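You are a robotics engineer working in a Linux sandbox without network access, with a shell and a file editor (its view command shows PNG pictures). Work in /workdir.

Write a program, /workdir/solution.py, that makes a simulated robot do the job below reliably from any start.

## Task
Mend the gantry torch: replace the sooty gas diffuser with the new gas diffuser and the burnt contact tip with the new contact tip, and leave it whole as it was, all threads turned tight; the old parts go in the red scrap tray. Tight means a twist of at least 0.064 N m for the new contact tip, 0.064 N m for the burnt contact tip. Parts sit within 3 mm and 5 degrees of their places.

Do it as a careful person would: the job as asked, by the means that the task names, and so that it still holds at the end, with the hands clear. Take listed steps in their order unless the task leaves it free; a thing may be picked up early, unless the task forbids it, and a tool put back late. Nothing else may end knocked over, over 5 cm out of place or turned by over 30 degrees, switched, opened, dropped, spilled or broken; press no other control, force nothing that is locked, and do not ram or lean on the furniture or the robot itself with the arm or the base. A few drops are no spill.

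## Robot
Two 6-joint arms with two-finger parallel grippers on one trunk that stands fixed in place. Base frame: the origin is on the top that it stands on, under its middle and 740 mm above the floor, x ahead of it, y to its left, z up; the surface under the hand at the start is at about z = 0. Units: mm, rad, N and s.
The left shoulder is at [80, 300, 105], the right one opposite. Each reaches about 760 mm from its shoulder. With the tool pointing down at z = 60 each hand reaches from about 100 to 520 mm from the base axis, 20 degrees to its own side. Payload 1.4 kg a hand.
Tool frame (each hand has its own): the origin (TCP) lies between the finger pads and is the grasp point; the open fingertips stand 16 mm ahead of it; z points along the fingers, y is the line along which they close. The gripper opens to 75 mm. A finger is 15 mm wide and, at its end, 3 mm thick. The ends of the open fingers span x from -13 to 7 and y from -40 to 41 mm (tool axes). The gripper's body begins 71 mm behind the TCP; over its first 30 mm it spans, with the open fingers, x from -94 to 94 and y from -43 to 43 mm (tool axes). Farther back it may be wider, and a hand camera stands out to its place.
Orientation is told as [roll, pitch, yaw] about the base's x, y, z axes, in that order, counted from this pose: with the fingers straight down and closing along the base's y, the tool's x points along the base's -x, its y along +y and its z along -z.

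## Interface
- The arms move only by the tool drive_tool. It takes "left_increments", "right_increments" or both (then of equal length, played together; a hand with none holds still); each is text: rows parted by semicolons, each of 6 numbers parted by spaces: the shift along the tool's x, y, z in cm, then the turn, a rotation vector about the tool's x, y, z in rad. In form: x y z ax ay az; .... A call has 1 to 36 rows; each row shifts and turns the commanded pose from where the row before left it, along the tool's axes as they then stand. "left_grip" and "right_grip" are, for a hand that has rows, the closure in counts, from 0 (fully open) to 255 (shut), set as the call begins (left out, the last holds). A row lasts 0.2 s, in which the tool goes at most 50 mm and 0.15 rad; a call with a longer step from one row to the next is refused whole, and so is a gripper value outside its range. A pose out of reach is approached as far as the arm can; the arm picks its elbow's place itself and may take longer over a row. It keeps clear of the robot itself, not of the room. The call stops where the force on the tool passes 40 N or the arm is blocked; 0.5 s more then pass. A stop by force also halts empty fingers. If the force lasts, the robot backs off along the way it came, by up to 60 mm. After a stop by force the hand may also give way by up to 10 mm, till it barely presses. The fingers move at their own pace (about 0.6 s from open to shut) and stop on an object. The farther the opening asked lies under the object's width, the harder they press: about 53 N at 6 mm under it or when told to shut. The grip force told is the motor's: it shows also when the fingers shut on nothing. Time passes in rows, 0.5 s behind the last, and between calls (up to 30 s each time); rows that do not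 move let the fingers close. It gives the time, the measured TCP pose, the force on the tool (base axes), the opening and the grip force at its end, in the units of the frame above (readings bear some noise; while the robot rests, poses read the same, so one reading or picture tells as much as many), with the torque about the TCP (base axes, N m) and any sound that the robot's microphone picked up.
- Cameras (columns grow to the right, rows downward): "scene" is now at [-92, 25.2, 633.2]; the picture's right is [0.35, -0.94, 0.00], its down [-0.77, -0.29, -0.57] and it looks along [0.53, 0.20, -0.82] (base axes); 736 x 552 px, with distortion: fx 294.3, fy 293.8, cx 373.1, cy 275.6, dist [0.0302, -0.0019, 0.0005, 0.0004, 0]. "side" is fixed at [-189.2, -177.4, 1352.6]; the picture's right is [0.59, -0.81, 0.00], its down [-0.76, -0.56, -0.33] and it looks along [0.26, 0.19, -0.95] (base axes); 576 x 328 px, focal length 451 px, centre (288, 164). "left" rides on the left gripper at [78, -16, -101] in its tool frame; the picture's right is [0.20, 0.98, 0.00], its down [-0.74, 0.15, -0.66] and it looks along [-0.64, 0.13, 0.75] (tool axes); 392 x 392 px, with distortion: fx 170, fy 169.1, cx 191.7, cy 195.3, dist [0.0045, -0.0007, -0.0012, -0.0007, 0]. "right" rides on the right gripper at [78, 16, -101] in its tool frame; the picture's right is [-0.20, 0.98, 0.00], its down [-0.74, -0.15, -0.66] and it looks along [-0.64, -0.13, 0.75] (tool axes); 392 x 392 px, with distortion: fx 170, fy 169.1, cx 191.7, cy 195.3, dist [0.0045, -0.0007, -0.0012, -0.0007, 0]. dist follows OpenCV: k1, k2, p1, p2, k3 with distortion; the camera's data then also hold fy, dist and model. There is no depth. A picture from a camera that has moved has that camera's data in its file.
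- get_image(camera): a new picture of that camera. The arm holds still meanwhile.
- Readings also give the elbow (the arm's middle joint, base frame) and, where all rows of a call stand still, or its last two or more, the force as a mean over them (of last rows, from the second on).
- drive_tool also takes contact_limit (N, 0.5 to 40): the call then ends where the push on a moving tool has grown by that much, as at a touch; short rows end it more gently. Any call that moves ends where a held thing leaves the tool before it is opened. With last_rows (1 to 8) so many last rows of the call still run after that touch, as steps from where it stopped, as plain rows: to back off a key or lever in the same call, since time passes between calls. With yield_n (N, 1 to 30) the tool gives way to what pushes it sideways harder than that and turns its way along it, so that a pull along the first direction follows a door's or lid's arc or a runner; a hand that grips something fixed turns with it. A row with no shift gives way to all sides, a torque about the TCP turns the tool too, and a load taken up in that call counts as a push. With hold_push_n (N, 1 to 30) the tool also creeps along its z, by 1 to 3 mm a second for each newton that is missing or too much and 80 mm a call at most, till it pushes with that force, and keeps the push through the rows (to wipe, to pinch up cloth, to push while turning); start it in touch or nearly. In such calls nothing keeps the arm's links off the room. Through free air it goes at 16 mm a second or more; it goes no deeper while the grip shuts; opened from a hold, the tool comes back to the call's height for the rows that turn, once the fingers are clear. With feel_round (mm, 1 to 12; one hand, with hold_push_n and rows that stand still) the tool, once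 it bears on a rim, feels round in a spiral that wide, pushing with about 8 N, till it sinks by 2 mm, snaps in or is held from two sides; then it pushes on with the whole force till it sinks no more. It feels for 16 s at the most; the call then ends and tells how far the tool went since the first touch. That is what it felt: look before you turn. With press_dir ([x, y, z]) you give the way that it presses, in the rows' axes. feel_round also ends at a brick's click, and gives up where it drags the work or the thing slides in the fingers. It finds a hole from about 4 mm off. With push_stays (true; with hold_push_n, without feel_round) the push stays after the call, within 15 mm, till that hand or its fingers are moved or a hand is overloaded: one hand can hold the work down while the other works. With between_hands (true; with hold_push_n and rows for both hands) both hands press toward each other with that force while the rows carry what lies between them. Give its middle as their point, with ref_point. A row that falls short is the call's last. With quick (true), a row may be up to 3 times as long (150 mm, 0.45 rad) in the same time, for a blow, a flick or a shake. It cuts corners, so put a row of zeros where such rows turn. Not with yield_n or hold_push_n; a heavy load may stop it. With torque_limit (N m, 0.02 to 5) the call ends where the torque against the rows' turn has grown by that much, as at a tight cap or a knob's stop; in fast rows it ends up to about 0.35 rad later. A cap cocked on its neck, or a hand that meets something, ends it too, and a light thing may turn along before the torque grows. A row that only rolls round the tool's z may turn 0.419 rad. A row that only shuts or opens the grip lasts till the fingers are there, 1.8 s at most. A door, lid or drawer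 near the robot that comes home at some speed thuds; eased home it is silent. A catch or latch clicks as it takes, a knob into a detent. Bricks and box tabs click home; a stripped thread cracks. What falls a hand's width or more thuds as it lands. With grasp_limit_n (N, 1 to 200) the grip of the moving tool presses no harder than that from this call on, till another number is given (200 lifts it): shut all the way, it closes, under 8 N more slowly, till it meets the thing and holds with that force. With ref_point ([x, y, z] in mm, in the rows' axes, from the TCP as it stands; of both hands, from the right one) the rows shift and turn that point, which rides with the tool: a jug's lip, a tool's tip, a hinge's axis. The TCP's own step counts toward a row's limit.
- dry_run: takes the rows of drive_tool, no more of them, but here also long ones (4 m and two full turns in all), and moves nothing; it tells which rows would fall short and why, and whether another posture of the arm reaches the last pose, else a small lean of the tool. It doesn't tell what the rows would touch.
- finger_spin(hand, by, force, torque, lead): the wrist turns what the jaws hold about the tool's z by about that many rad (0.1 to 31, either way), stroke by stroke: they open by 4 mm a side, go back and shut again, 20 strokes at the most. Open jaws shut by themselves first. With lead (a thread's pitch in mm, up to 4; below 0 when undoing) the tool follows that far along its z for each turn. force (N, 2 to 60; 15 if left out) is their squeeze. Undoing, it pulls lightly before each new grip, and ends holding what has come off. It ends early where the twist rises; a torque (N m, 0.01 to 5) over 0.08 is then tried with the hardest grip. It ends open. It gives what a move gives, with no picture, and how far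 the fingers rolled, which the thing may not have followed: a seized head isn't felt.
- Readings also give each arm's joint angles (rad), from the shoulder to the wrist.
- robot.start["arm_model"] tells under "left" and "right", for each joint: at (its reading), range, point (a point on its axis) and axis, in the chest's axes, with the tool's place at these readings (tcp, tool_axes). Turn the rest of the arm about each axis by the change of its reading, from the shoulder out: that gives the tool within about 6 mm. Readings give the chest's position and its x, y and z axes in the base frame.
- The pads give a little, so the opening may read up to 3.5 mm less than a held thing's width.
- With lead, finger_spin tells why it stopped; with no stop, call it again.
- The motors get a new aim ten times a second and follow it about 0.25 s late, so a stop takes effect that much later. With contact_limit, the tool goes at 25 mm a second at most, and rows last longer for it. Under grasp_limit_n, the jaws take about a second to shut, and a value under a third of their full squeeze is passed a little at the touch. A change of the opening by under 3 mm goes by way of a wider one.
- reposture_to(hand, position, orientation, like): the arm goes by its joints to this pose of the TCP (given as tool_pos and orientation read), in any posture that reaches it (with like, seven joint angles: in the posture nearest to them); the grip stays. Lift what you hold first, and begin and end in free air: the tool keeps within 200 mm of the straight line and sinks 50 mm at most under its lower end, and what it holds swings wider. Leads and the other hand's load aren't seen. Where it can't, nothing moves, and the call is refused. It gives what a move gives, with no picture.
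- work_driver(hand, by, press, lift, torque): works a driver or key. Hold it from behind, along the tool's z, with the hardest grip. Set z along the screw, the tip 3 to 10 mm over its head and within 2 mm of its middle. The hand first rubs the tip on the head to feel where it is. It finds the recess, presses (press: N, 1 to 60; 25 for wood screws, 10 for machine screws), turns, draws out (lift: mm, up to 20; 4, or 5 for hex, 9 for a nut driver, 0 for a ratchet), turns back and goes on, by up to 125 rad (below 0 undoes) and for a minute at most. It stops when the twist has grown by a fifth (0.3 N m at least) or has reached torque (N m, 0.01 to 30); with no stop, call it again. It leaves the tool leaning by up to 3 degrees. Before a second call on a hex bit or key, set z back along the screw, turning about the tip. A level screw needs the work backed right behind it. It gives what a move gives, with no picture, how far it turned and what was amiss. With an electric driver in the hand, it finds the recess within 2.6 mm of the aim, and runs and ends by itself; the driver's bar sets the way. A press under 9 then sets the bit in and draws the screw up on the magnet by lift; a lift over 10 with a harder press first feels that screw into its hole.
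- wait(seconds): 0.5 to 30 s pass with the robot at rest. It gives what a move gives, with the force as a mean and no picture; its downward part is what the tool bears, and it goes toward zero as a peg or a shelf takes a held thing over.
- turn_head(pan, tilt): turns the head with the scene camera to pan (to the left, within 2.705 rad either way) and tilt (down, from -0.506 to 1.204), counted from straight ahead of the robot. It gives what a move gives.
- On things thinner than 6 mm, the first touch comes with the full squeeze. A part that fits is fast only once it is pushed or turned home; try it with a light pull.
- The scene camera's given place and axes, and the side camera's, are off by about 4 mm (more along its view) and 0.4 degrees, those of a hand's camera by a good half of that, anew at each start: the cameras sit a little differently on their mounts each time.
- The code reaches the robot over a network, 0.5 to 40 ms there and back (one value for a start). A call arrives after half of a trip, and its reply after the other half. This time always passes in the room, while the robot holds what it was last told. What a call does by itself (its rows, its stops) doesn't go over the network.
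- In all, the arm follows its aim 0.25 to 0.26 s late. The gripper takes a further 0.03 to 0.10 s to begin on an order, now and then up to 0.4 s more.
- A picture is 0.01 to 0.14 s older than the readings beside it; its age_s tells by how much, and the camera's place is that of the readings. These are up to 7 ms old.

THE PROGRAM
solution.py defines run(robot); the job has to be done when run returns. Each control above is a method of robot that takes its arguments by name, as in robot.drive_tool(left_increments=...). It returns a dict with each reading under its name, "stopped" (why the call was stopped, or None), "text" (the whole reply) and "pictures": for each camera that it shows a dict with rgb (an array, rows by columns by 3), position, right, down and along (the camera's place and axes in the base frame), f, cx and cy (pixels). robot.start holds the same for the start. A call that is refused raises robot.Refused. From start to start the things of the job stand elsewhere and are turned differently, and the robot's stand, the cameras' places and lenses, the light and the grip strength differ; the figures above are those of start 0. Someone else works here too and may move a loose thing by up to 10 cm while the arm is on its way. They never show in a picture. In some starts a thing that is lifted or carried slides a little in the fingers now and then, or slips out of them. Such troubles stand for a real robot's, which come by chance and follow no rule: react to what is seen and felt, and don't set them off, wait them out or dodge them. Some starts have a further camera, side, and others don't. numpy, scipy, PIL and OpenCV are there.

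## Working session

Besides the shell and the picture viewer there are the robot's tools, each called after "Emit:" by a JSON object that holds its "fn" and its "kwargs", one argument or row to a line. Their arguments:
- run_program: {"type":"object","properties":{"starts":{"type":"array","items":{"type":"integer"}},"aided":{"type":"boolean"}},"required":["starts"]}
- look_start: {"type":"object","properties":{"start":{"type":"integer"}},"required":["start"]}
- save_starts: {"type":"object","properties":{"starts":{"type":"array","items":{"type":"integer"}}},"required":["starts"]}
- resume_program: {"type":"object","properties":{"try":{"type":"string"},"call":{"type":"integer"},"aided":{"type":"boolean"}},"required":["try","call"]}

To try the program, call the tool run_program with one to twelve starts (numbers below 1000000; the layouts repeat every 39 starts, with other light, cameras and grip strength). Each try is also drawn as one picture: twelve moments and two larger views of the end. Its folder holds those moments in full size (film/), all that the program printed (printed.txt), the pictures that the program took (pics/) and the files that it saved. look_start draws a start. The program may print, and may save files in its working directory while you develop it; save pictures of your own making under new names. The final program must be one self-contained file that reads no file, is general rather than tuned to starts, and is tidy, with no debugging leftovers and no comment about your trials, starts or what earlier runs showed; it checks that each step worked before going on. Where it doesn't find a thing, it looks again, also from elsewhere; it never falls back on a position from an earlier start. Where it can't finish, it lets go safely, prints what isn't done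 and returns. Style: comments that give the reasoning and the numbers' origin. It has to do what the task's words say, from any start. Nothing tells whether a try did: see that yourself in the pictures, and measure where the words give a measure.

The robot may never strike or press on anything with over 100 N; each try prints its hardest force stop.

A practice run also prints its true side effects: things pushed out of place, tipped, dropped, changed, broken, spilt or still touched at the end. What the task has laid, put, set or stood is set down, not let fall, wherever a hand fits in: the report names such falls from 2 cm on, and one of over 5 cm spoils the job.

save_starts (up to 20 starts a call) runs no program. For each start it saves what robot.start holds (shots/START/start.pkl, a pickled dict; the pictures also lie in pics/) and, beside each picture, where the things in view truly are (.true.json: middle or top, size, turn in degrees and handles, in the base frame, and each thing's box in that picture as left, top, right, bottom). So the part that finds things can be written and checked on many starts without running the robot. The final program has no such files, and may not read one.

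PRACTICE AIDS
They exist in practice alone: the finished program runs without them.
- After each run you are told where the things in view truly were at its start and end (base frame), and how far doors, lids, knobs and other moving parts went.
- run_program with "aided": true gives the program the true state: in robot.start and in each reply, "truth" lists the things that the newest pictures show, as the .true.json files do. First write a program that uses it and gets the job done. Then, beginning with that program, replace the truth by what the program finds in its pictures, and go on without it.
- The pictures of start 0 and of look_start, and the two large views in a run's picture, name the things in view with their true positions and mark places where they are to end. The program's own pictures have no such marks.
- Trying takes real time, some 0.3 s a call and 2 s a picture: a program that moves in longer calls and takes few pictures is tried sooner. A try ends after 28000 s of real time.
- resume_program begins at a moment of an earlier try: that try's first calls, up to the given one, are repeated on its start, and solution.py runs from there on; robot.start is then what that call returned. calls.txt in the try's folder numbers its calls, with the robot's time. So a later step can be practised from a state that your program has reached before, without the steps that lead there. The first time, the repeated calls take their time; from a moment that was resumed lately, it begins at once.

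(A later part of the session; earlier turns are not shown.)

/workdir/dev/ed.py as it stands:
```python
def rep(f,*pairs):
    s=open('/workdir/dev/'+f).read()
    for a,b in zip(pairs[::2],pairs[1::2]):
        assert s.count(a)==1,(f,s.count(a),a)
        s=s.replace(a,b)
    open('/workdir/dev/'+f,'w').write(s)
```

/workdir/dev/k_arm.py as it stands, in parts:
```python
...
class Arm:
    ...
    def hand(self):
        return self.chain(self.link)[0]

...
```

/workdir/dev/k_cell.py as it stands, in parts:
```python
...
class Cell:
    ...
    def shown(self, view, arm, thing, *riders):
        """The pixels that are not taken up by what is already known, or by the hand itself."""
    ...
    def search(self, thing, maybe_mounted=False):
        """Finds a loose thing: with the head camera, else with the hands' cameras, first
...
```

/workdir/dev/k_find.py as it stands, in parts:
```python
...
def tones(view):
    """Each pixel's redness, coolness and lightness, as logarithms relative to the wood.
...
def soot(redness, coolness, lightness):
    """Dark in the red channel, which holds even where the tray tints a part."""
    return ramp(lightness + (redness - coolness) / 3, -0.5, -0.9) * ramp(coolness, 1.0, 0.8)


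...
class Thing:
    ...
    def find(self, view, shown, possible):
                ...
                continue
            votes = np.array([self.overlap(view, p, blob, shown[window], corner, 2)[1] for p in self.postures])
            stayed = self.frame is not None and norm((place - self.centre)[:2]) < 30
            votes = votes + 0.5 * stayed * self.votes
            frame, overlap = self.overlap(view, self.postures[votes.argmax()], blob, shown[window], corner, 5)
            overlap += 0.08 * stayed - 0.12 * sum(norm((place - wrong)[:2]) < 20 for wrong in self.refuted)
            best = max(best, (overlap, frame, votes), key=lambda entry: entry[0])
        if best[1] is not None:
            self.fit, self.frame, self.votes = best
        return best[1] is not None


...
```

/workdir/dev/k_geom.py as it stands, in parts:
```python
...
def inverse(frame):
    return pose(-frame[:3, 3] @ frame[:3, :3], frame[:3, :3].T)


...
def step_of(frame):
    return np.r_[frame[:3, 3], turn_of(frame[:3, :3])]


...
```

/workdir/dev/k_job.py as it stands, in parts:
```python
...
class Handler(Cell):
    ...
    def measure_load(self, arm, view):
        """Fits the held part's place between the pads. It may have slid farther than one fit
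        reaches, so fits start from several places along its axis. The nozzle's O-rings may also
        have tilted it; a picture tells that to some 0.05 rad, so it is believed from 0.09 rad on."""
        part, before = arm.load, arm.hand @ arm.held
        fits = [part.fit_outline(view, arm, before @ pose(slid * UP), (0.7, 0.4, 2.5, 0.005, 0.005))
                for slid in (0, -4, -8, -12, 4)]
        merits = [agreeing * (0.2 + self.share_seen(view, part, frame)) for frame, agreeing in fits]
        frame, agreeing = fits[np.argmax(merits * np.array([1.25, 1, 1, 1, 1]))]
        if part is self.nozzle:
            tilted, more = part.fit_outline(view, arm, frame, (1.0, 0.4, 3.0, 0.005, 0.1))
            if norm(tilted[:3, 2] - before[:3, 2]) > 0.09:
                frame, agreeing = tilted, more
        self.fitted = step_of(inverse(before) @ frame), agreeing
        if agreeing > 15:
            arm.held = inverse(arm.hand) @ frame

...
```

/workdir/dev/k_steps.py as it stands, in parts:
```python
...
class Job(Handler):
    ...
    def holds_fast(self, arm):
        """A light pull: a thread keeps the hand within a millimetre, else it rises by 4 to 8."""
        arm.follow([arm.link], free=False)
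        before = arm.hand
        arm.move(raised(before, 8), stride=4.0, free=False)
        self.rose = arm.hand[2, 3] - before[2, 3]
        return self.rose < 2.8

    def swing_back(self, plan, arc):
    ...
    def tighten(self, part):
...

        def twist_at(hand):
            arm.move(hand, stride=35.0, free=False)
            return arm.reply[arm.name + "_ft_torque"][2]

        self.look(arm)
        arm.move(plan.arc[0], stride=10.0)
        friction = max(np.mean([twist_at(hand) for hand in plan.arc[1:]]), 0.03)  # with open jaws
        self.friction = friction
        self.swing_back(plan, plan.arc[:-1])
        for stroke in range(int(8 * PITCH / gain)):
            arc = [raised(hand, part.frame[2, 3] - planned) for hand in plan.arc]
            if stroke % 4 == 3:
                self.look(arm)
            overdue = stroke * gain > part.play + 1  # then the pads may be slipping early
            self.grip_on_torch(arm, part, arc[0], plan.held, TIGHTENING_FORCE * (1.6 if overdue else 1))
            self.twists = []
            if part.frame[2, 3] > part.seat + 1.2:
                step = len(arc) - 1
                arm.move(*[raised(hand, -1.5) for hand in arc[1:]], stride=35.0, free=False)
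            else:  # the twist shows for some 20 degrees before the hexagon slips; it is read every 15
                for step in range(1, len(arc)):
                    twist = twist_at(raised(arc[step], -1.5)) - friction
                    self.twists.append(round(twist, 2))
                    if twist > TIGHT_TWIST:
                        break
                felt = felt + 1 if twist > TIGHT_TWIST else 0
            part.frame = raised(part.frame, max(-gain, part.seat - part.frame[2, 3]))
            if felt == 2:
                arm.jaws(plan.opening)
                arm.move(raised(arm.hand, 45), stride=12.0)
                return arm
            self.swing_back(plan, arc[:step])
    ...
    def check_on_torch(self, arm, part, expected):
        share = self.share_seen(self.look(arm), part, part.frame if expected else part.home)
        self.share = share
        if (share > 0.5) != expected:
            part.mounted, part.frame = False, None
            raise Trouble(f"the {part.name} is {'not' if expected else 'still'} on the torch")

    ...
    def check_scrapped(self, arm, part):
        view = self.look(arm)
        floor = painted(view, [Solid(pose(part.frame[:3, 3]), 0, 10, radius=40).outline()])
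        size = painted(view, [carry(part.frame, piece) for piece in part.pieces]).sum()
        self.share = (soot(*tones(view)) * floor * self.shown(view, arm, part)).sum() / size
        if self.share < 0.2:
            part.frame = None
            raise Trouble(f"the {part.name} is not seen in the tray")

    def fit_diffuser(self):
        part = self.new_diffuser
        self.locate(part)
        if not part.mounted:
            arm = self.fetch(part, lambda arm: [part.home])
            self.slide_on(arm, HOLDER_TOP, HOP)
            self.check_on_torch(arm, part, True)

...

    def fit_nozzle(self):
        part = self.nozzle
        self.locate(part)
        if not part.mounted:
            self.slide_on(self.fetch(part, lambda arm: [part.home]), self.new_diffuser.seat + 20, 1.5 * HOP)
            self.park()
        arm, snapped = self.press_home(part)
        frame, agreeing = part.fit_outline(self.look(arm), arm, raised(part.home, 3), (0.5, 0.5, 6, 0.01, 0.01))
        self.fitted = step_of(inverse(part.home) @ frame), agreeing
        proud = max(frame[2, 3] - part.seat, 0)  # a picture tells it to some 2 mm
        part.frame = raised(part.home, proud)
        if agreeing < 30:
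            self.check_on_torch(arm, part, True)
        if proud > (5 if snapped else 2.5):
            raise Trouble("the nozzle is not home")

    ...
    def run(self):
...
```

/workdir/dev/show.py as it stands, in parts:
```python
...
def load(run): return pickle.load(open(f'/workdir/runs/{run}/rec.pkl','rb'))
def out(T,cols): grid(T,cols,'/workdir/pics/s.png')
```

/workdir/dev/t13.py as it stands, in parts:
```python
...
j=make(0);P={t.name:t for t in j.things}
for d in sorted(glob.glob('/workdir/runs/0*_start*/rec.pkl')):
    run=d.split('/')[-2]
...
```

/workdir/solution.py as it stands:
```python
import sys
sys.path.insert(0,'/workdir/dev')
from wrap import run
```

Emit:
{"fn": "run_program", "kwargs": {
  "starts": [3,35,10,13,14,15,16,17],
  "aided": true
}}

```text
start 3: the program ran to its end; ended at 1003 s after 446 calls; force stops 0; side effects: none; picture: runs/028_start3/film.png
truly, at the start (base frame, mm): new gas diffuser middle [437.0, -233.0, 10.0], turned -138.0 degrees; new contact tip middle [328.0, -123.0, 23.0], turned 144.0 degrees; long copper nozzle middle [280.0, -40.0, 103.0], turned -90.0 degrees; burnt contact tip middle [280.0, -40.0, 117.0], turned -90.0 degrees; scrap top [270.0, 260.0, 4.0], turned -90.0 degrees; red scrap tray middle [270.0, 260.0, 16.0], turned -90.0 degrees; leaflet middle [448.0, 128.0, 133.0], turned -86.0 degrees
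truly, at the end (base frame, mm): new gas diffuser middle [280.0, -40.0, 89.0], turned 176.0 degrees; new contact tip middle [280.0, -40.0, 117.0], turned 102.0 degrees; long copper nozzle middle [281.0, -39.0, 104.0], turned -94.0 degrees; sooty gas diffuser middle [273.0, 288.0, 14.0], turned -30.0 degrees; burnt contact tip middle [271.0, 228.0, 27.0], turned -1.0 degrees; scrap top [272.0, 260.0, 4.0], turned -90.0 degrees; red scrap tray middle [272.0, 260.0, 16.0], turned -90.0 degrees; leaflet middle [448.0, 128.0, 133.0], turned -86.0 degrees
The torch is mended.
calls 446 pics 45 time 1003.0 cpu 63

start 35: the program ran to its end; ended at 1071 s after 483 calls; force stops 0; side effects: none; picture: runs/028_start35/film.png
truly, at the start (base frame, mm): new gas diffuser middle [293.0, -234.0, 10.0], turned -131.0 degrees; new contact tip middle [261.0, -144.0, 31.0], turned -171.0 degrees; long copper nozzle middle [280.0, -140.0, 103.0], turned -90.0 degrees; scrap top [270.0, 160.0, 4.0], turned -90.0 degrees; red scrap tray middle [270.0, 160.0, 16.0], turned -90.0 degrees; leaflet middle [515.0, -10.0, 133.0], turned -81.0 degrees
truly, at the end (base frame, mm): new gas diffuser middle [280.0, -140.0, 89.0], turned -119.0 degrees; new contact tip middle [280.0, -140.0, 117.0], turned -135.0 degrees; long copper nozzle middle [281.0, -139.0, 104.0], turned -89.0 degrees; sooty gas diffuser middle [273.0, 159.0, 14.0], turned -45.0 degrees; burnt contact tip middle [271.0, 127.0, 27.0], turned -1.0 degrees; scrap top [270.0, 160.0, 4.0], turned -90.0 degrees; red scrap tray middle [270.0, 160.0, 16.0], turned -90.0 degrees
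The torch is mended.
calls 483 pics 48 time 1071.0 cpu 68

start 10: the program ran to its end; ended at 1177 s after 564 calls; force stops 0; side effects: none; picture: runs/028_start10/film.png
truly, at the start (base frame, mm): new gas diffuser middle [346.0, 76.0, 10.0], turned 73.0 degrees; new contact tip middle [256.0, -132.0, 23.0], turned 15.0 degrees; long copper nozzle middle [280.0, -40.0, 103.0], turned -90.0 degrees; scrap top [270.0, 260.0, 4.0], turned -90.0 degrees; red scrap tray middle [270.0, 260.0, 16.0], turned -90.0 degrees; leaflet middle [520.0, 88.0, 133.0], turned -93.0 degrees
truly, at the end (base frame, mm): new gas diffuser middle [280.0, -40.0, 89.0], turned 60.0 degrees; new contact tip middle [280.0, -40.0, 117.0], turned 31.0 degrees; long copper nozzle middle [281.0, -39.0, 104.0], turned -90.0 degrees; sooty gas diffuser middle [272.0, 293.0, 14.0], turned -111.0 degrees; burnt contact tip middle [271.0, 234.0, 27.0], turned -2.0 degrees; scrap top [274.0, 263.0, 4.0], turned -91.0 degrees; red scrap tray middle [274.0, 263.0, 16.0], turned -91.0 degrees
The torch is mended.
calls 564 pics 48 time 1177.3 cpu 67

start 13: the program ran to its end; ended at 1044 s after 470 calls; force stops 0; side effects: none; picture: runs/028_start13/film.png
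truly, at the start (base frame, mm): new gas diffuser middle [184.0, 42.0, 10.0], turned 38.0 degrees; new contact tip middle [304.0, -172.0, 23.0], turned -103.0 degrees; long copper nozzle middle [280.0, -40.0, 103.0], turned -90.0 degrees; scrap top [270.0, 260.0, 4.0], turned -90.0 degrees; red scrap tray middle [270.0, 260.0, 16.0], turned -90.0 degrees; leaflet middle [474.0, -77.0, 133.0], turned -87.0 degrees
truly, at the end (base frame, mm): new gas diffuser middle [280.0, -40.0, 89.0], turned 25.0 degrees; new contact tip middle [280.0, -40.0, 117.0], turned -100.0 degrees; long copper nozzle middle [281.0, -39.0, 104.0], turned -90.0 degrees; sooty gas diffuser middle [271.0, 291.0, 14.0], turned -98.0 degrees; burnt contact tip middle [268.0, 231.0, 27.0], turned 14.0 degrees; scrap top [270.0, 260.0, 4.0], turned -90.0 degrees; red scrap tray middle [270.0, 260.0, 16.0], turned -90.0 degrees; leaflet middle [474.0, -77.0, 133.0], turned -87.0 degrees
The torch is mended.
calls 470 pics 45 time 1043.8 cpu 68

start 14: the program ran to its end; ended at 1052 s after 476 calls; force stops 0; side effects: none; picture: runs/028_start14/film.png
truly, at the start (base frame, mm): new gas diffuser middle [251.0, -267.0, 10.0], turned -85.0 degrees; new contact tip middle [126.0, -146.0, 23.0], turned 2.0 degrees; long copper nozzle middle [280.0, -40.0, 103.0], turned -90.0 degrees; scrap top [270.0, 260.0, 4.0], turned -90.0 degrees; red scrap tray middle [270.0, 260.0, 16.0], turned -90.0 degrees; leaflet middle [494.0, -65.0, 133.0], turned -105.0 degrees
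truly, at the end (base frame, mm): new gas diffuser middle [280.0, -40.0, 89.0], turned -26.0 degrees; new contact tip middle [280.0, -40.0, 117.0], turned 64.0 degrees; long copper nozzle middle [281.0, -39.0, 103.0], turned -91.0 degrees; sooty gas diffuser middle [272.0, 291.0, 14.0], turned -88.0 degrees; burnt contact tip middle [269.0, 233.0, 27.0], turned 14.0 degrees; scrap top [270.0, 260.0, 4.0], turned -90.0 degrees; red scrap tray middle [270.0, 260.0, 16.0], turned -90.0 degrees; leaflet middle [494.0, -65.0, 133.0], turned -105.0 degrees
The torch is mended.
calls 476 pics 45 time 1052.2 cpu 67

start 15: the program ran to its end; ended at 1046 s after 470 calls; force stops 0; side effects: none; picture: runs/028_start15/film.png
truly, at the start (base frame, mm): new gas diffuser middle [158.0, -36.0, 10.0], turned 58.0 degrees; new contact tip middle [379.0, -206.0, 23.0], turned -18.0 degrees; long copper nozzle middle [280.0, -40.0, 103.0], turned -90.0 degrees; burnt contact tip middle [280.0, -40.0, 117.0], turned -90.0 degrees; scrap top [270.0, 260.0, 4.0], turned -90.0 degrees; red scrap tray middle [270.0, 260.0, 16.0], turned -90.0 degrees; leaflet middle [514.0, 21.0, 133.0], turned -94.0 degrees
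truly, at the end (base frame, mm): new gas diffuser middle [280.0, -40.0, 89.0], turned 16.0 degrees; new contact tip middle [280.0, -40.0, 117.0], turned 107.0 degrees; long copper nozzle middle [280.0, -40.0, 103.0], turned -90.0 degrees; sooty gas diffuser middle [275.0, 291.0, 14.0], turned -76.0 degrees; burnt contact tip middle [274.0, 231.0, 27.0], turned 0.0 degrees; scrap top [273.0, 259.0, 4.0], turned -90.0 degrees; red scrap tray middle [273.0, 259.0, 16.0], turned -90.0 degrees
The torch is mended.
calls 470 pics 47 time 1046.4 cpu 70

start 16: the program ran to its end; ended at 996 s after 453 calls; force stops 0; side effects: none; picture: runs/028_start16/film.png
truly, at the start (base frame, mm): new gas diffuser middle [189.0, -250.0, 10.0], turned -127.0 degrees; new contact tip middle [140.0, -201.0, 23.0], turned -16.0 degrees; long copper nozzle middle [230.0, -140.0, 103.0], turned -90.0 degrees; scrap top [220.0, 160.0, 4.0], turned -90.0 degrees; red scrap tray middle [220.0, 160.0, 16.0], turned -90.0 degrees; leaflet middle [459.0, -74.0, 133.0], turned -91.0 degrees
truly, at the end (base frame, mm): new gas diffuser middle [230.0, -140.0, 89.0], turned -51.0 degrees; new contact tip middle [230.0, -140.0, 117.0], turned -106.0 degrees; long copper nozzle middle [230.0, -140.0, 103.0], turned -90.0 degrees; sooty gas diffuser middle [228.0, 161.0, 14.0], turned -47.0 degrees; burnt contact tip middle [227.0, 131.0, 27.0], turned -121.0 degrees; scrap top [220.0, 160.0, 4.0], turned -90.0 degrees; red scrap tray middle [220.0, 160.0, 16.0], turned -90.0 degrees; leaflet middle [459.0, -74.0, 133.0], turned -91.0 degrees
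The torch is mended.
calls 453 pics 44 time 996.3 cpu 63

start 17: the program ran to its end; ended at 955 s after 423 calls; force stops 0; side effects: none; picture: runs/028_start17/film.png
truly, at the start (base frame, mm): new gas diffuser middle [246.0, -266.0, 10.0], turned 17.0 degrees; new contact tip middle [245.0, -183.0, 23.0], turned -164.0 degrees; long copper nozzle middle [280.0, -90.0, 103.0], turned -90.0 degrees; burnt contact tip middle [280.0, -90.0, 117.0], turned -90.0 degrees; scrap top [270.0, 210.0, 4.0], turned -90.0 degrees; red scrap tray middle [270.0, 210.0, 16.0], turned -90.0 degrees; leaflet middle [460.0, 33.0, 133.0], turned -94.0 degrees
truly, at the end (base frame, mm): new gas diffuser middle [280.0, -90.0, 89.0], turned 89.0 degrees; new contact tip middle [280.0, -90.0, 117.0], turned -134.0 degrees; long copper nozzle middle [280.0, -90.0, 103.0], turned -91.0 degrees; sooty gas diffuser middle [275.0, 241.0, 14.0], turned -31.0 degrees; burnt contact tip middle [273.0, 178.0, 27.0], turned -106.0 degrees; scrap top [270.0, 211.0, 4.0], turned -90.0 degrees; red scrap tray middle [270.0, 211.0, 16.0], turned -90.0 degrees
The torch is mended.
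calls 423 pics 44 time 954.6 cpu 61
```

```bash
cd /workdir/dev; cat > sm.py <<'EOF'
# sm.py run : short summary of each start of a run
import sys,glob,re,pickle,numpy as np
np.set_printoptions(precision=1,suppress=True,linewidth=200)
for r in sys.argv[1:]:
  for d in sorted(glob.glob('/workdir/runs/%03d_start*'%int(r))):
    T=open(d+'/log.txt').read().replace('np.float64','');L=pickle.load(open(d+'/rec.pkl','rb'))
    def sec(a,b):
        m=re.search(a+' ========(.*?)(%s ========|\Z)'%b,T,re.S);return m.group(1) if m else ''
    def tr(s):return len(set(re.findall(r'^ *(\d+) +\d+ foot_height',s,re.M)))
    heard=re.findall(r"heard: ([^']*)'",T)
    t=L[-1]['truth'];nz=t.get('long copper nozzle')
    print(d[-11:],'tries',tr(sec('fit_diffuser','fit_tip')),tr(sec('fit_tip','fit_nozzle')),tr(sec('fit_nozzle','xxx')),heard,re.findall(r'tighten (.*)',T),re.findall(r'fit_nozzle \[(.*)\]',T)[-1:] and re.findall(r'fit_nozzle \[(.*)\]',T)[-1].split()[2],nz and nz[1:],re.findall('TROUBLE (.*)',T),'oor',T.count('oor:'),'dry',T.count('dry:'),'settle',T.count('settle'))
EOF
python3 sm.py 27 28 | sed 's/[()]//g' | cut -c1-260; ./lg 28 10 fit_diffuser 40
```

```text
/027_start2 tries 2 3 4 ['pop', 'snap'] ['[0.02, 0.19] friction 0.03'] 1.9 -90.0, 2 [] oor 0 dry 0 settle 1
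/027_start3 tries 0 0 0 [] [] [] -90.0, 0 ['the new gas diffuser is not to be found', 'the new gas diffuser is not to be found', 'the new gas diffuser is not to be found', 'the new gas diffuser is not to be found', 'the new gas diffuser is not to be found', 't
027_start35 tries 2 0 0 ['pop'] [] [] -90.0, 0 ['no good grip on the new contact tip is found', 'no good grip on the new contact tip is found', 'no good grip on the new contact tip is found', 'no good grip on the new contact tip is found', 'no good grip on the
/027_start6 tries 2 1 4 ['pop', 'snap'] ['[0.16, 0.09, -0.01, 0.22] friction 0.03'] 1.1 -87.0, 2 ['the nozzle lies otherwise than it seemed'] oor 0 dry 0 settle 2
/027_start7 tries 2 1 2 ['pop', 'snap'] ['[-0.05, 0.16, 0.19] friction 0.03'] 0.8 -90.0, 1 [] oor 0 dry 0 settle 0
/027_start9 tries 3 1 2 ['pop', 'snap'] ['[0.05, 0.03, 0.19] friction 0.04'] -1.5 -91.0, 0 [] oor 0 dry 0 settle 0
028_start10 tries 4 1 2 ['pop', 'snap'] ['[0.07, 0.19] friction 0.03'] 2.4 -90.0, 2 [] oor 0 dry 0 settle 3
028_start13 tries 2 1 4 ['pop', 'snap'] ['[0.1, 0.01, 0.24] friction 0.03'] 2.5 -90.0, 2 [] oor 0 dry 0 settle 1
028_start14 tries 2 1 2 ['pop', 'snap'] ['[0.09, -0.01, 0.11, 0.14, 0.12, 0.02, 0.12, 0.19] friction 0.03'] 1.6 -91.0, 1 [] oor 0 dry 0 settle 0
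028_start15 tries 2 1 4 ['pop', 'snap'] ['[0.21] friction 0.03'] 0.2 -90.0, 0 ['the new gas diffuser lies otherwise than it seemed'] oor 0 dry 0 settle 2
028_start16 tries 2 2 2 ['pop', 'snap'] ['[-0.05, 0.01, 0.15, 0.09, -0.02, -0.01, 0.2] friction 0.03'] 0. -90.0, 0 [] oor 0 dry 7 settle 0
028_start17 tries 3 1 2 ['pop', 'snap'] ['[0.24] friction 0.03'] 0.4 -91.0, 0 [] oor 0 dry 0 settle 1
/028_start3 tries 2 1 4 ['pop', 'snap'] ['[0.26] friction 0.03'] 1.3 -94.0, 2 [] oor 0 dry 0 settle 0
028_start35 tries 2 1 4 ['pop', 'snap'] ['[0.07, 0.08, 0.07, 0.18] friction 0.03'] 2.5 -89.0, 2 [] oor 0 dry 0 settle 1
 309 636 fit_diffuser ========
 312 642 sees new contact tip [-24. -92.8 22.5] up fit0.91 err [-0. -0.8 -0.5]
 312 642 sees new gas diffuser [ 65.4 115.8 10. ] up fit0.91 err [-0.6 -0.2 0. ]
 312 642 sees nozzle [-123.7 68.6 38. ] up fit0.97 err [-0.7 -0.4 0. ]
 312 642 survey #25
 315 654 approach new gas diffuser cost12 op38 arc0 l [ 61.9 116.9 91.1] h-29 l0.27 o37.8
 316 654 sight_torch #26 True l [ 61.8 116.1 90.6] h-29 l0.27 o37.8 sd0.1
 316 654 sees new gas diffuser [ 65.9 116.2 10. ] up fit1.03 err [-0.1 0.2 0. ]
 318 657 sight_torch #27 True l [ 65.5 116.7 47.2] h-29 l0.28 o37.8 sd0.2
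 318 657 sees new gas diffuser [ 66.2 116.3 10. ] up fit1.03 err [0.2 0.3 0. ]
 323 667 shut_on l [ 64.1 117.4 20.7] h-31 l0.28 o19.0 F[-1.5 0.5 0.8]
 324 670 lift l [ 66.5 118.9 92.5] h-31 l0.28 o19.0
 327 673 sight_torch #28 True l [ 1.3 1. 147.7] h-45 l0.28 o19.0 sd0.2 load err [-0.1 -0.6 -1. ]
 327 673 measure_load [0. 0.4 1.2 0. 0. 0. ] 26 -> err [ 0.3 -0.4 0.2]
 327 673 bring l [ 1.3 1. 147.7] h-45 l0.28 o19.0 goal [ 0. 0. 79.]
 329 676 sight_torch #29 True l [ 1.2 0.8 121.6] h-44 l0.27 o19.0 sd0.2 load err [ 0.1 -0.5 0.1]
 337 688 settle [-3. 0.4 3.9] [-2.5 0.7 3.5] [-2.2 0.3 3.8] [-2.9 -0.4 1.2] [-1.2 -0.9 0.7] [-1.2 -0.6 0.4] [-1. -0.5 0.3] [-0.9 -0.2 -0.1] [-0.9 -0.4 -0.1]
 340 693 foot_height [ -0.9 1.4 101.8] F[-0.4 0.7 2. ]
 340 693 foot_height [ -0.9 1.4 101.8] F[-0.4 0.7 2. ]
 340 693 foot_height [ -0.2 0.9 101.1] F[-0.4 0.7 2. ]
 345 702 foot_height [ -0.7 1.1 101.4] F[0.5 0.2 4.1]
 345 702 foot_height [ -0.7 1.1 101.4] F[0.5 0.2 4.1]
 345 702 foot_height [ -0.4 0.8 101.1] F[0.5 0.2 4.1]
 350 710 foot_height [ 1.6 -0.4 92.4] F[-0.5 -0.3 -0.3]
 350 710 foot_height [ 1.6 -0.4 92.4] F[-0.5 -0.3 -0.3]
 351 713 foot_height [ 1.8 -0.6 78.8] F[ 0.2 -0.9 -0.2]
 351 713 let_go l [-1.2 1.6 99.3] h-44 l0.29 o19.0 foot [ 1.8 -0.6 78.8] F[ 0.2 -0.9 -0.2]
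 355 718 sight_torch #30 True l [ 1.3 2.8 155.4] h-44 l0.29 o32.7 sd0.2
 355 718 check_on_torch 0.70
 355 718 fit_tip ========
 358 725 sees new contact tip [-23.8 -92.7 22.5] up fit0.91 err [ 0.2 -0.7 -0.5]
 358 725 sees nozzle [-123.7 68.7 38. ] up fit0.98 err [-0.7 -0.3 0. ]
 358 725 survey #31
 361 736 approach new contact tip cost8 op29 arc0 r [-24.8 -93.3 103. ] h45 l0.29 o28.4
 362 736 sight_torch #32 True r [-24.1 -93.6 103.3] h45 l0.29 o28.4 sd0.4
 362 736 sees new contact tip [-22.9 -91.9 22.5] up fit1.01 err [ 1.1 0.1 -0.5]
 364 739 sight_torch #33 True r [-25.7 -93.4 69.1] h44 l0.29 o28.4 sd0.4
 364 739 sees new contact tip [-23. -91.7 22.5] up fit1.00 err [ 1. 0.3 -0.5]
 368 747 shut_on r [-25.3 -93. 27.7] h44 l0.28 o11.9 F[ 0.5 -0.3 -0.1]
 369 750 lift r [-25.2 -91.9 103.6] h45 l0.29 o11.9/workdir/dev/sm.py:8: SyntaxWarning: invalid escape sequence '\Z'
  m=re.search(a+' ========(.*?)(%s ========|\Z)'%b,T,re.S);return m.group(1) if m else ''
```

```bash
cd /workdir/dev; for d in ../runs/027_start{2,6,7,9} ../runs/028_start*; do echo $d; grep -h "swing_back.*tw \[.\+\]\|tighten " $d/log.txt | sed 's/np.float64//g;s/[()]//g;s/.*\(tw\|tighten\) //' | tr '\n' ' ' | sed 's/0\././g;s/, / /g'; echo; done
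```

```text
../runs/027_start2
[-.02 -.02 -.0 -.03 .04 .01 .05 -.04] [.03 -.0 .01 -.05 .04 .02 .03 -.01] [.04 .05 .03 -.01 .05 .18] [.02 .19] friction .03 
../runs/027_start6
[.0 -.01 -.03 .0 -.02 -.02 .02 .04] [.04 .03 -.01 -.03 -.04 .0 .0 .02] [-.01 -.01 -.04 .03 .0 .01 .03 .17] [.1 .06 -.01 .19] [.16 .09 -.01 .22] friction .03 
../runs/027_start7
[.01 -.05 -.04 -.0 -.02 .03 .01 .01] [-.01 .01 .02 -.0 -.01 .03 -.0 .01] [-.0 -.04 -.01 .03 -.02 -.03 .06 -.06] [.05 .29] [-.05 .16 .19] friction .03 
../runs/027_start9
[.02 .03 -.02 .0 .0 -.03 -.01 .03] [.05 .0 .06 -.05 -.01 .01 -.01 .01] [-.02 -.01 -.07 -.01 -.04 .05 .1 .09] [.04 .06 .2] [.05 .03 .19] friction .04 
../runs/028_start10
[.01 -.02 -.03 .06 .0 .04 .0 -.01] [.03 -.02 .0 .04 .0 .05 .02 .0] [-.02 .0 .01 -.02 .08 .21] [.07 .19] friction .03 
../runs/028_start13
[.03 -.02 -.02 -.01 .03 .01 -.01 .0] [-.05 -.02 .04 .0 .02 .02 -.02 .0] [.02 -.03 .02 -.03 .01 .1 .22] [.1 .01 .24] friction .03 
../runs/028_start14
[.02 .03 .01 .0 .02 .03 -.03 -.05] [-.01 .03 -.05 .01 .01 .06 .01 .03] [.0 .02 .02 .01 .0 .05 .18] [.1 .0 .14 .17 .07 -.01 .09 .13] [.11 .05 .17 .12 .08 .03 .14 .18] [.09 -.01 .11 .14 .12 .02 .12 .19] friction .03 
../runs/028_start15
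[.02 -.01 -.02 .02 .03 -.01 -.01 .01] [-.03 .01 .02 -.03 .0 .02 -.03 -.03] [.0 -.02 .03 .02 .04 .05 -.02 .14] [.18] [.21] friction .03 
../runs/028_start16
[.02 .01 .04 .03 .0 .0 .0 .03] [-.01 .0 .01 -.03 .0 -.03 .0 .02] [.04 -.01 .0 .02 .04 .05 .2] [-.05 .01 .15 .09 -.02 -.01 .2] friction .03 
../runs/028_start17
[-.01 .07 .05 .02 .02 .03 -.02 .07] [.05 .01 .01 -.01 -.02 -.01 .0 .0] [.06 -.01 .04 .1 .21] [.24] friction .03 
../runs/028_start3
[-.02 .03 .02 .0 .0 -.02 .07 .02] [.02 .0 .04 -.06 -.02 .01 .02 .0] [.0 .02 -.03 .03 .24] [.26] friction .03 
../runs/028_start35
[.05 -.01 .01 .02 .02 .02 -.05 -.01] [-.02 -.03 -.01 -.04 .02 .05 .01 .02] [-.01 -.03 .0 .04 -.01 .01 .08 .16] [.11 -.01 .05 .19] [.07 .08 .07 .18] friction .03 
```

```bash
cd /workdir/dev; cat > e.py <<'EOF'
from ed import rep
rep('k_find.py','''            self.fit, self.frame, self.votes = best
''','''            self.fit = best[0]  # dev
            self.frame, self.votes = best[1:]
''')
rep('k_job.py','''        self.fitted = step_of(inverse(before) @ frame), agreeing
''','''        self.fitted = step_of(inverse(before) @ frame), agreeing  # dev
''')
rep('k_steps.py','''        self.rose = arm.hand[2, 3] - before[2, 3]
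        return self.rose < 2.8
''','''        self.rose = arm.hand[2, 3] - before[2, 3]  # dev
        return arm.hand[2, 3] - before[2, 3] < 2.8
''','self.friction = friction\n','self.friction = friction  # dev\n','self.twists = []\n','self.twists = []  # dev\n','self.twists.append(round(twist, 2))\n','self.twists.append(round(twist, 2))  # dev\n',
'        self.share = share\n','        self.share = share  # dev\n',
'''        self.share = (soot(*tones(view)) * floor * self.shown(view, arm, part)).sum() / size
        if self.share < 0.2:
''','''        share = (soot(*tones(view)) * floor * self.shown(view, arm, part)).sum() / size
        self.share = share  # dev
        if share < 0.2:
''','''        self.fitted = step_of(inverse(part.home) @ frame), agreeing
''','''        self.fitted = step_of(inverse(part.home) @ frame), agreeing  # dev
''')
EOF
python3 e.py; cat > head.txt <<'EOF'
"""Mends the gantry torch: nozzle off, burnt tip and sooty diffuser into the scrap tray,
new diffuser on, new tip screwed in tight, nozzle pressed back on.

The arms' readings are off by degrees, while the parts fit within a millimetre or two. So the
hand cameras measure each arm's errors against the torch's blue plate, all through the job,
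and all moves are planned in joint angles, where the joints' friction can be allowed for.
Every step checks its result, and after trouble takes up from what is then seen.
"""

EOF
cat > build.py <<'EOF'
import re
parts=[]
for m in 'geom vis arm room find cell job steps'.split():
    s=open(f'/workdir/dev/k_{m}.py').read()
    s=''.join(l for l in s.splitlines(True) if not l.startswith('from k_') and not l.rstrip().endswith('# dev'))
    parts.append(s.strip('\n')+'\n')
s=open('/workdir/dev/head.txt').read()+'\n\n'.join(parts)+'\n\ndef run(robot):\n    Job(robot).run()\n'
compile(s,'s','exec');open('/workdir/solution.py','w').write(s);print(len(s.splitlines()),'lines; longest',max(map(len,s.splitlines())))
EOF
python3 build.py; cd ..; python3 -m pyflakes solution.py 2>&1 | head; grep -n "dev\b\|/workdir\|open(" solution.py
```

```text
2113 lines; longest 126
python3.13: No module named pyflakes
```

Emit:
{"fn": "run_program", "kwargs": {
  "starts": [18,19,21,22,23,24,27,29,30,31]
}}

```text
start 18: the program ran to its end; ended at 954 s after 423 calls; force stops 0; side effects: none; picture: runs/029_start18/film.png
truly, at the start (base frame, mm): new gas diffuser middle [147.0, 19.0, 10.0], turned -36.0 degrees; new contact tip middle [186.0, -28.0, 23.0], turned -94.0 degrees; long copper nozzle middle [280.0, -90.0, 103.0], turned -90.0 degrees; scrap top [270.0, 210.0, 4.0], turned -90.0 degrees; red scrap tray middle [270.0, 210.0, 16.0], turned -90.0 degrees; leaflet middle [500.0, 43.0, 133.0], turned -78.0 degrees
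truly, at the end (base frame, mm): new gas diffuser middle [280.0, -90.0, 89.0], turned -62.0 degrees; new contact tip middle [280.0, -90.0, 117.0], turned -125.0 degrees; long copper nozzle middle [280.0, -90.0, 103.0], turned -90.0 degrees; sooty gas diffuser middle [274.0, 244.0, 14.0], turned -32.0 degrees; burnt contact tip middle [269.0, 178.0, 27.0], turned -120.0 degrees; scrap top [271.0, 212.0, 4.0], turned -90.0 degrees; red scrap tray middle [271.0, 212.0, 16.0], turned -90.0 degrees
The torch is mended.

start 19: the program ran to its end; ended at 1226 s after 578 calls; force stops 0; side effects: none; picture: runs/029_start19/film.png
truly, at the start (base frame, mm): new gas diffuser middle [227.0, -189.0, 10.0], turned 94.0 degrees; new contact tip middle [246.0, -114.0, 23.0], turned -51.0 degrees; long copper nozzle middle [280.0, -40.0, 103.0], turned -90.0 degrees; scrap top [270.0, 260.0, 4.0], turned -90.0 degrees; red scrap tray middle [270.0, 260.0, 16.0], turned -90.0 degrees; leaflet middle [482.0, 84.0, 133.0], turned -78.0 degrees
truly, at the end (base frame, mm): new gas diffuser middle [280.0, -40.0, 89.0], turned 138.0 degrees; new contact tip middle [280.0, -40.0, 117.0], turned -37.0 degrees; long copper nozzle middle [281.0, -39.0, 103.0], turned -89.0 degrees; sooty gas diffuser middle [272.0, 291.0, 14.0], turned -93.0 degrees; burnt contact tip middle [274.0, 230.0, 27.0], turned 0.0 degrees; scrap top [270.0, 260.0, 4.0], turned -90.0 degrees; red scrap tray middle [270.0, 260.0, 16.0], turned -90.0 degrees; leaflet middle [482.0, 84.0, 133.0], turned -78.0 degrees
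The torch is mended.

start 21: the program ran to its end; ended at 1050 s after 467 calls; force stops 0; side effects: none; picture: runs/029_start21/film.png
truly, at the start (base frame, mm): new gas diffuser middle [147.0, 83.0, 10.0], turned 8.0 degrees; new contact tip middle [347.0, -121.0, 23.0], turned 115.0 degrees; long copper nozzle middle [280.0, 10.0, 103.0], turned -90.0 degrees; scrap top [270.0, 310.0, 4.0], turned -90.0 degrees; red scrap tray middle [270.0, 310.0, 16.0], turned -90.0 degrees; leaflet middle [503.0, 37.0, 133.0], turned -83.0 degrees
truly, at the end (base frame, mm): new gas diffuser middle [280.0, 10.0, 89.0], turned 23.0 degrees; new contact tip middle [280.0, 10.0, 117.0], turned 115.0 degrees; long copper nozzle middle [281.0, 9.0, 104.0], turned -90.0 degrees; sooty gas diffuser middle [268.0, 339.0, 14.0], turned 44.0 degrees; burnt contact tip middle [269.0, 311.0, 27.0], turned 39.0 degrees; scrap top [270.0, 310.0, 4.0], turned -90.0 degrees; red scrap tray middle [270.0, 310.0, 16.0], turned -90.0 degrees
The torch is mended.

start 22: the program ran to its end; ended at 1046 s after 468 calls; force stops 0; side effects: none; picture: runs/029_start22/film.png
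truly, at the start (base frame, mm): new gas diffuser middle [152.0, -9.0, 10.0], turned 5.0 degrees; new contact tip middle [116.0, -100.0, 23.0], turned -72.0 degrees; long copper nozzle middle [280.0, 60.0, 103.0], turned -90.0 degrees; scrap top [270.0, 360.0, 4.0], turned -90.0 degrees; red scrap tray middle [270.0, 360.0, 16.0], turned -90.0 degrees; leaflet middle [530.0, 123.0, 133.0], turned -103.0 degrees
truly, at the end (base frame, mm): new gas diffuser middle [280.0, 60.0, 89.0], turned 31.0 degrees; new contact tip middle [280.0, 60.0, 117.0], turned -44.0 degrees; long copper nozzle middle [281.0, 59.0, 104.0], turned -90.0 degrees; sooty gas diffuser middle [271.0, 333.0, 14.0], turned 15.0 degrees; burnt contact tip middle [268.0, 390.0, 27.0], turned 15.0 degrees; scrap top [270.0, 360.0, 4.0], turned -90.0 degrees; red scrap tray middle [270.0, 360.0, 16.0], turned -90.0 degrees; leaflet middle [530.0, 123.0, 133.0], turned -103.0 degrees
The torch is mended.

start 23: the program ran to its end; ended at 1413 s after 679 calls; force stops 0; side effects: none; picture: runs/029_start23/film.png
truly, at the start (base frame, mm): new gas diffuser middle [120.0, 7.0, 10.0], turned 32.0 degrees; new contact tip middle [142.0, -194.0, 23.0], turned 112.0 degrees; long copper nozzle middle [230.0, 110.0, 103.0], turned -90.0 degrees; scrap top [220.0, 410.0, 4.0], turned -90.0 degrees; red scrap tray middle [220.0, 410.0, 16.0], turned -90.0 degrees; leaflet middle [433.0, 112.0, 133.0], turned -92.0 degrees
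truly, at the end (base frame, mm): new contact tip middle [230.0, 110.0, 117.0], turned 97.0 degrees; long copper nozzle middle [231.0, 109.0, 103.0], turned -91.0 degrees; sooty gas diffuser middle [218.0, 383.0, 14.0], turned 15.0 degrees; burnt contact tip middle [228.0, 432.0, 27.0], turned 37.0 degrees; scrap top [220.0, 410.0, 4.0], turned -90.0 degrees; red scrap tray middle [220.0, 410.0, 16.0], turned -90.0 degrees; leaflet middle [433.0, 112.0, 133.0], turned -92.0 degrees
Trouble in the step 'put the nozzle back on': the left hand does not get to its place
The torch is mended.

start 24: the program ran to its end; ended at 1039 s after 462 calls; force stops 0; side effects: none; picture: runs/029_start24/film.png
truly, at the start (base frame, mm): new gas diffuser middle [217.0, -117.0, 10.0], turned 46.0 degrees; new contact tip middle [119.0, 19.0, 23.0], turned 94.0 degrees; long copper nozzle middle [280.0, -40.0, 103.0], turned -90.0 degrees; scrap top [270.0, 260.0, 4.0], turned -90.0 degrees; red scrap tray middle [270.0, 260.0, 16.0], turned -90.0 degrees; leaflet middle [438.0, 74.0, 133.0], turned -89.0 degrees
truly, at the end (base frame, mm): new gas diffuser middle [280.0, -40.0, 89.0], turned 47.0 degrees; new contact tip middle [280.0, -40.0, 117.0], turned 46.0 degrees; long copper nozzle middle [281.0, -40.0, 103.0], turned -90.0 degrees; sooty gas diffuser middle [278.0, 291.0, 14.0], turned -14.0 degrees; burnt contact tip middle [273.0, 231.0, 27.0], turned 22.0 degrees; scrap top [273.0, 259.0, 4.0], turned -90.0 degrees; red scrap tray middle [273.0, 259.0, 16.0], turned -90.0 degrees; leaflet middle [438.0, 74.0, 133.0], turned -89.0 degrees
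The torch is mended.

start 27: the program ran to its end; ended at 1004 s after 454 calls; force stops 0; side effects: none; picture: runs/029_start27/film.png
truly, at the start (base frame, mm): new gas diffuser middle [357.0, -194.0, 10.0], turned 85.0 degrees; new contact tip middle [238.0, -217.0, 23.0], turned -18.0 degrees; long copper nozzle middle [280.0, -40.0, 103.0], turned -90.0 degrees; burnt contact tip middle [280.0, -40.0, 117.0], turned -90.0 degrees; scrap top [270.0, 260.0, 4.0], turned -90.0 degrees; red scrap tray middle [270.0, 260.0, 16.0], turned -90.0 degrees; leaflet middle [507.0, 95.0, 133.0], turned -100.0 degrees
truly, at the end (base frame, mm): new gas diffuser middle [280.0, -40.0, 89.0], turned 130.0 degrees; new contact tip middle [280.0, -40.0, 117.0], turned 33.0 degrees; long copper nozzle middle [280.0, -40.0, 103.0], turned -90.0 degrees; sooty gas diffuser middle [275.0, 295.0, 14.0], turned -35.0 degrees; burnt contact tip middle [271.0, 233.0, 27.0], turned -88.0 degrees; scrap top [273.0, 259.0, 4.0], turned -90.0 degrees; red scrap tray middle [273.0, 259.0, 16.0], turned -90.0 degrees; leaflet middle [507.0, 95.0, 133.0], turned -100.0 degrees
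The torch is mended.

start 29: the program ran to its end; ended at 996 s after 446 calls; force stops 0; side effects: none; picture: runs/029_start29/film.png
truly, at the start (base frame, mm): new gas diffuser middle [206.0, 3.0, 10.0], turned 163.0 degrees; new contact tip middle [172.0, 68.0, 23.0], turned -157.0 degrees; long copper nozzle middle [280.0, 60.0, 103.0], turned -90.0 degrees; scrap top [270.0, 360.0, 4.0], turned -90.0 degrees; red scrap tray middle [270.0, 360.0, 16.0], turned -90.0 degrees; leaflet middle [494.0, 117.0, 133.0], turned -108.0 degrees
truly, at the end (base frame, mm): new gas diffuser middle [280.0, 60.0, 89.0], turned -166.0 degrees; new contact tip middle [280.0, 60.0, 117.0], turned -149.0 degrees; long copper nozzle middle [280.0, 60.0, 103.0], turned -89.0 degrees; sooty gas diffuser middle [272.0, 390.0, 14.0], turned 30.0 degrees; burnt contact tip middle [271.0, 360.0, 27.0], turned 15.0 degrees; scrap top [270.0, 360.0, 4.0], turned -90.0 degrees; red scrap tray middle [270.0, 360.0, 16.0], turned -90.0 degrees; leaflet middle [494.0, 117.0, 133.0], turned -108.0 degrees
The torch is mended.

start 30: the program ran to its end; ended at 1274 s after 586 calls; force stops 0; side effects: none; picture: runs/029_start30/film.png
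truly, at the start (base frame, mm): new gas diffuser middle [196.0, -216.0, 10.0], turned 108.0 degrees; new contact tip middle [241.0, -206.0, 23.0], turned -5.0 degrees; long copper nozzle middle [280.0, -140.0, 103.0], turned -90.0 degrees; scrap top [270.0, 160.0, 4.0], turned -90.0 degrees; leaflet middle [504.0, -181.0, 133.0], turned -72.0 degrees; red scrap tray middle [270.0, 160.0, 16.0], turned -90.0 degrees
truly, at the end (base frame, mm): new gas diffuser middle [196.0, -216.0, 10.0], turned 108.0 degrees; new contact tip middle [241.0, -206.0, 23.0], turned -5.0 degrees; long copper nozzle middle [156.0, 0.0, 38.0], turned -91.0 degrees; burnt contact tip middle [274.0, 130.0, 27.0], turned 0.0 degrees; scrap top [270.0, 160.0, 4.0], turned -90.0 degrees; red scrap tray middle [270.0, 160.0, 16.0], turned -90.0 degrees; leaflet middle [504.0, -181.0, 133.0], turned -72.0 degrees
Trouble in the step 'put the sooty gas diffuser in the scrap tray': the sooty gas diffuser is not in the fingers
Trouble in the step 'put the sooty gas diffuser in the scrap tray': the sooty gas diffuser is not to be found
Trouble in the step 'put the sooty gas diffuser in the scrap tray': the sooty gas diffuser is not to be found
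Trouble in the step 'put the sooty gas diffuser in the scrap tray': the sooty gas diffuser is not to be found
Trouble in the step 'put the sooty gas diffuser in the scrap tray': the sooty gas diffuser is not to be found
Trouble in the step 'put the sooty gas diffuser in the scrap tray': the sooty gas diffuser is not to be found
Not done: put the sooty gas diffuser in the scrap tray; fit the new gas diffuser; screw the new contact tip in tight; put the nozzle back on; take the hands clear

start 31: the program ran to its end; ended at 1163 s after 529 calls; force stops 0; side effects: none; picture: runs/029_start31/film.png
truly, at the start (base frame, mm): new gas diffuser middle [179.0, -236.0, 10.0], turned 7.0 degrees; new contact tip middle [281.0, -12.0, 23.0], turned 32.0 degrees; long copper nozzle middle [280.0, 60.0, 103.0], turned -90.0 degrees; scrap top [270.0, 360.0, 4.0], turned -90.0 degrees; red scrap tray middle [270.0, 360.0, 16.0], turned -90.0 degrees; leaflet middle [442.0, 92.0, 133.0], turned -89.0 degrees
truly, at the end (base frame, mm): new gas diffuser middle [280.0, 60.0, 89.0], turned 98.0 degrees; new contact tip middle [280.0, 60.0, 117.0], turned 32.0 degrees; long copper nozzle middle [280.0, 60.0, 103.0], turned -91.0 degrees; sooty gas diffuser middle [274.0, 362.0, 14.0], turned 14.0 degrees; burnt contact tip middle [293.0, 384.0, 10.0], turned 110.0 degrees; scrap top [270.0, 360.0, 4.0], turned -90.0 degrees; red scrap tray middle [270.0, 360.0, 16.0], turned -90.0 degrees; leaflet middle [442.0, 92.0, 133.0], turned -89.0 degrees
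The torch is mended.
```

```bash
cd /workdir/runs/029_start30; ls | head; ls pics | grep -c png; sed -n '150,200p' calls.txt | cut -c1-170
```

```text
calls.txt
film
film.png
pics
printed.txt
solution.py
109
150 360.1 s drive_tool
151 364.7 s drive_tool
152 366.2 s drive_tool
153 367.9 s drive_tool
154 369.4 s drive_tool
155 370.8 s drive_tool
156 375.3 s drive_tool
157 375.3 s get_image
158 377.0 s drive_tool
159 378.5 s drive_tool
160 381.0 s drive_tool
161 385.6 s drive_tool
162 387.1 s drive_tool
163 388.8 s drive_tool
164 391.0 s drive_tool
165 392.1 s dry_run
166 396.9 s drive_tool
167 396.9 s get_image
168 400.8 s drive_tool
169 402.6 s drive_tool
170 404.1 s drive_tool
171 405.4 s drive_tool
172 408.1 s drive_tool
173 408.1 s get_image
174 408.9 s dry_run
175 416.7 s drive_tool
176 420.2 s drive_tool
177 420.2 s get_image
178 426.0 s drive_tool
179 426.1 s dry_run
180 431.9 s drive_tool
181 431.9 s get_image
182 434.5 s drive_tool
183 436.1 s drive_tool
184 437.7 s drive_tool
185 439.2 s drive_tool
186 442.1 s drive_tool
187 444.1 s wait
188 445.5 s drive_tool
189 448.2 s drive_tool
190 448.4 s dry_run
191 453.9 s drive_tool
192 453.9 s get_image
193 457.5 s dry_run
194 463.2 s drive_tool
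195 463.3 s get_image
196 464.3 s dry_run
197 469.6 s drive_tool
198 469.6 s get_image
199 470.0 s dry_run
200 475.2 s drive_tool
```

View /workdir/runs/029_start30/film.png

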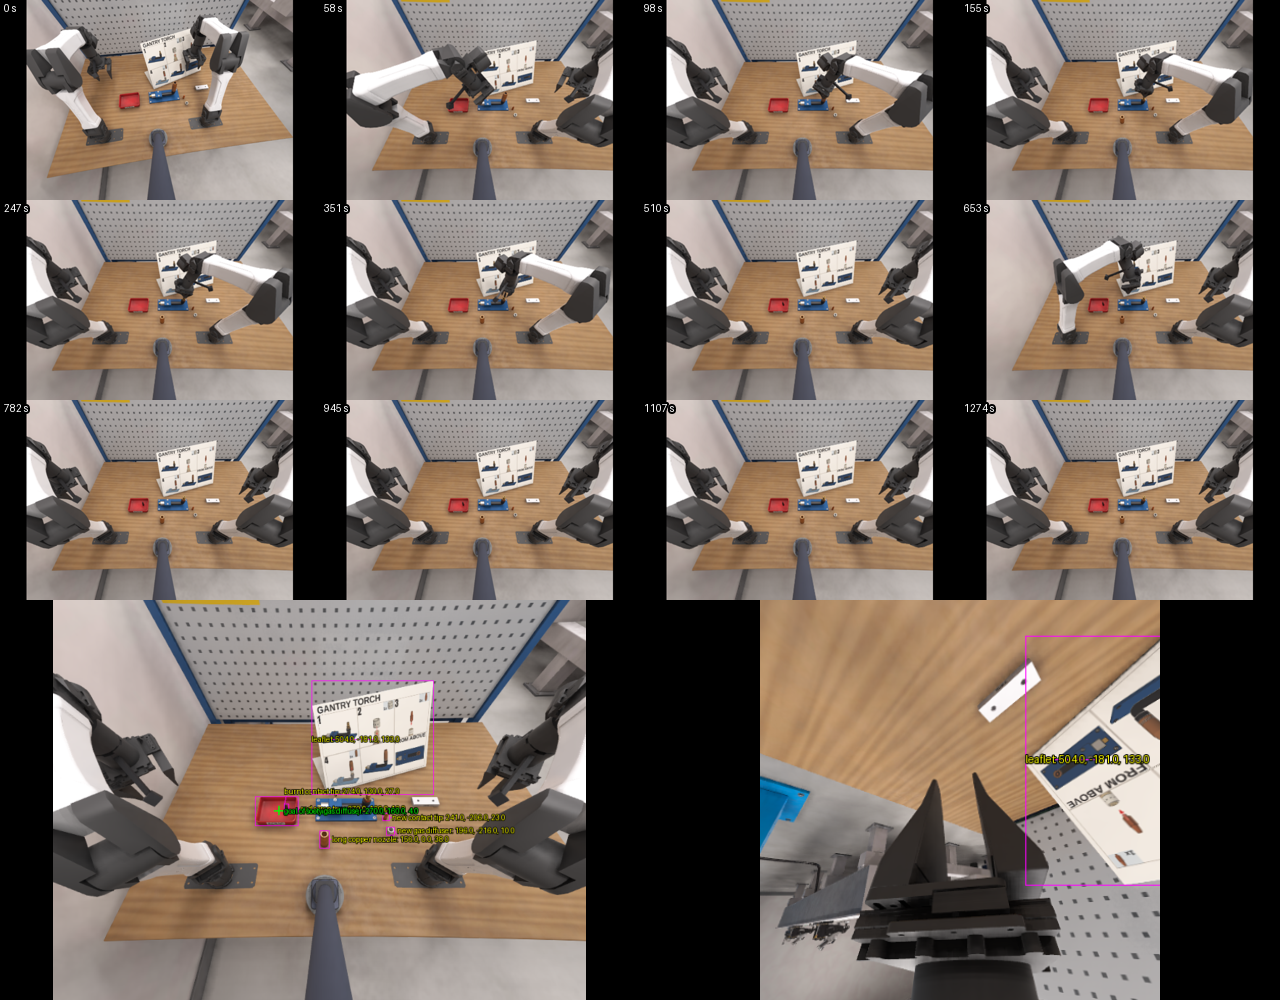

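```bash
cd /workdir/runs/029_start30; ls pics | grep png | sed -n '18,45p' | tr '\n' ' '; ls film; python3 - <<'EOF'
import cv2,glob,numpy as np
F=sorted(glob.glob('pics/*.png'))
F=[f for f in F if 177<=int(f.split('/')[1].split('_')[0])<=215] or F[19:28]
T=[]
for f in F[:9]:
    i=cv2.imread(f)
    if i.shape[1]>500:i=i[190:400,240:520]
    i=cv2.resize(i,(520,520*i.shape[0]//i.shape[1]),interpolation=cv2.INTER_CUBIC);c=np.zeros((520,520,3),np.uint8);c[:i.shape[0]]=i
    cv2.putText(c,f,(2,14),0,.5,(0,255,255));T.append(c)
while len(T)%3:T.append(T[0]*0)
cv2.imwrite('/workdir/pics/s.png',np.vstack([np.hstack(T[k:k+3]) for k in range(0,len(T),3)]))
EOF
```

```text
110_right.png 148_right.png 190_right.png 201_right.png 207_right.png 212_scene.png 216_right.png 228_scene.png 231_right.png 234_right.png 240_left.png 243_left.png 249_right.png 255_right.png 260_right.png 266_left.png 271_left.png 277_left.png 282_right.png 287_right.png 292_right.png 297_left.png 303_left.png 308_left.png 312_scene.png 315_right.png 318_right.png 323_left.png 00_0s.png
01_58s.png
02_98s.png
03_155s.png
04_247s.png
05_351s.png
06_510s.png
07_653s.png
08_782s.png
09_945s.png
10_1107s.png
11_1274s.png
```

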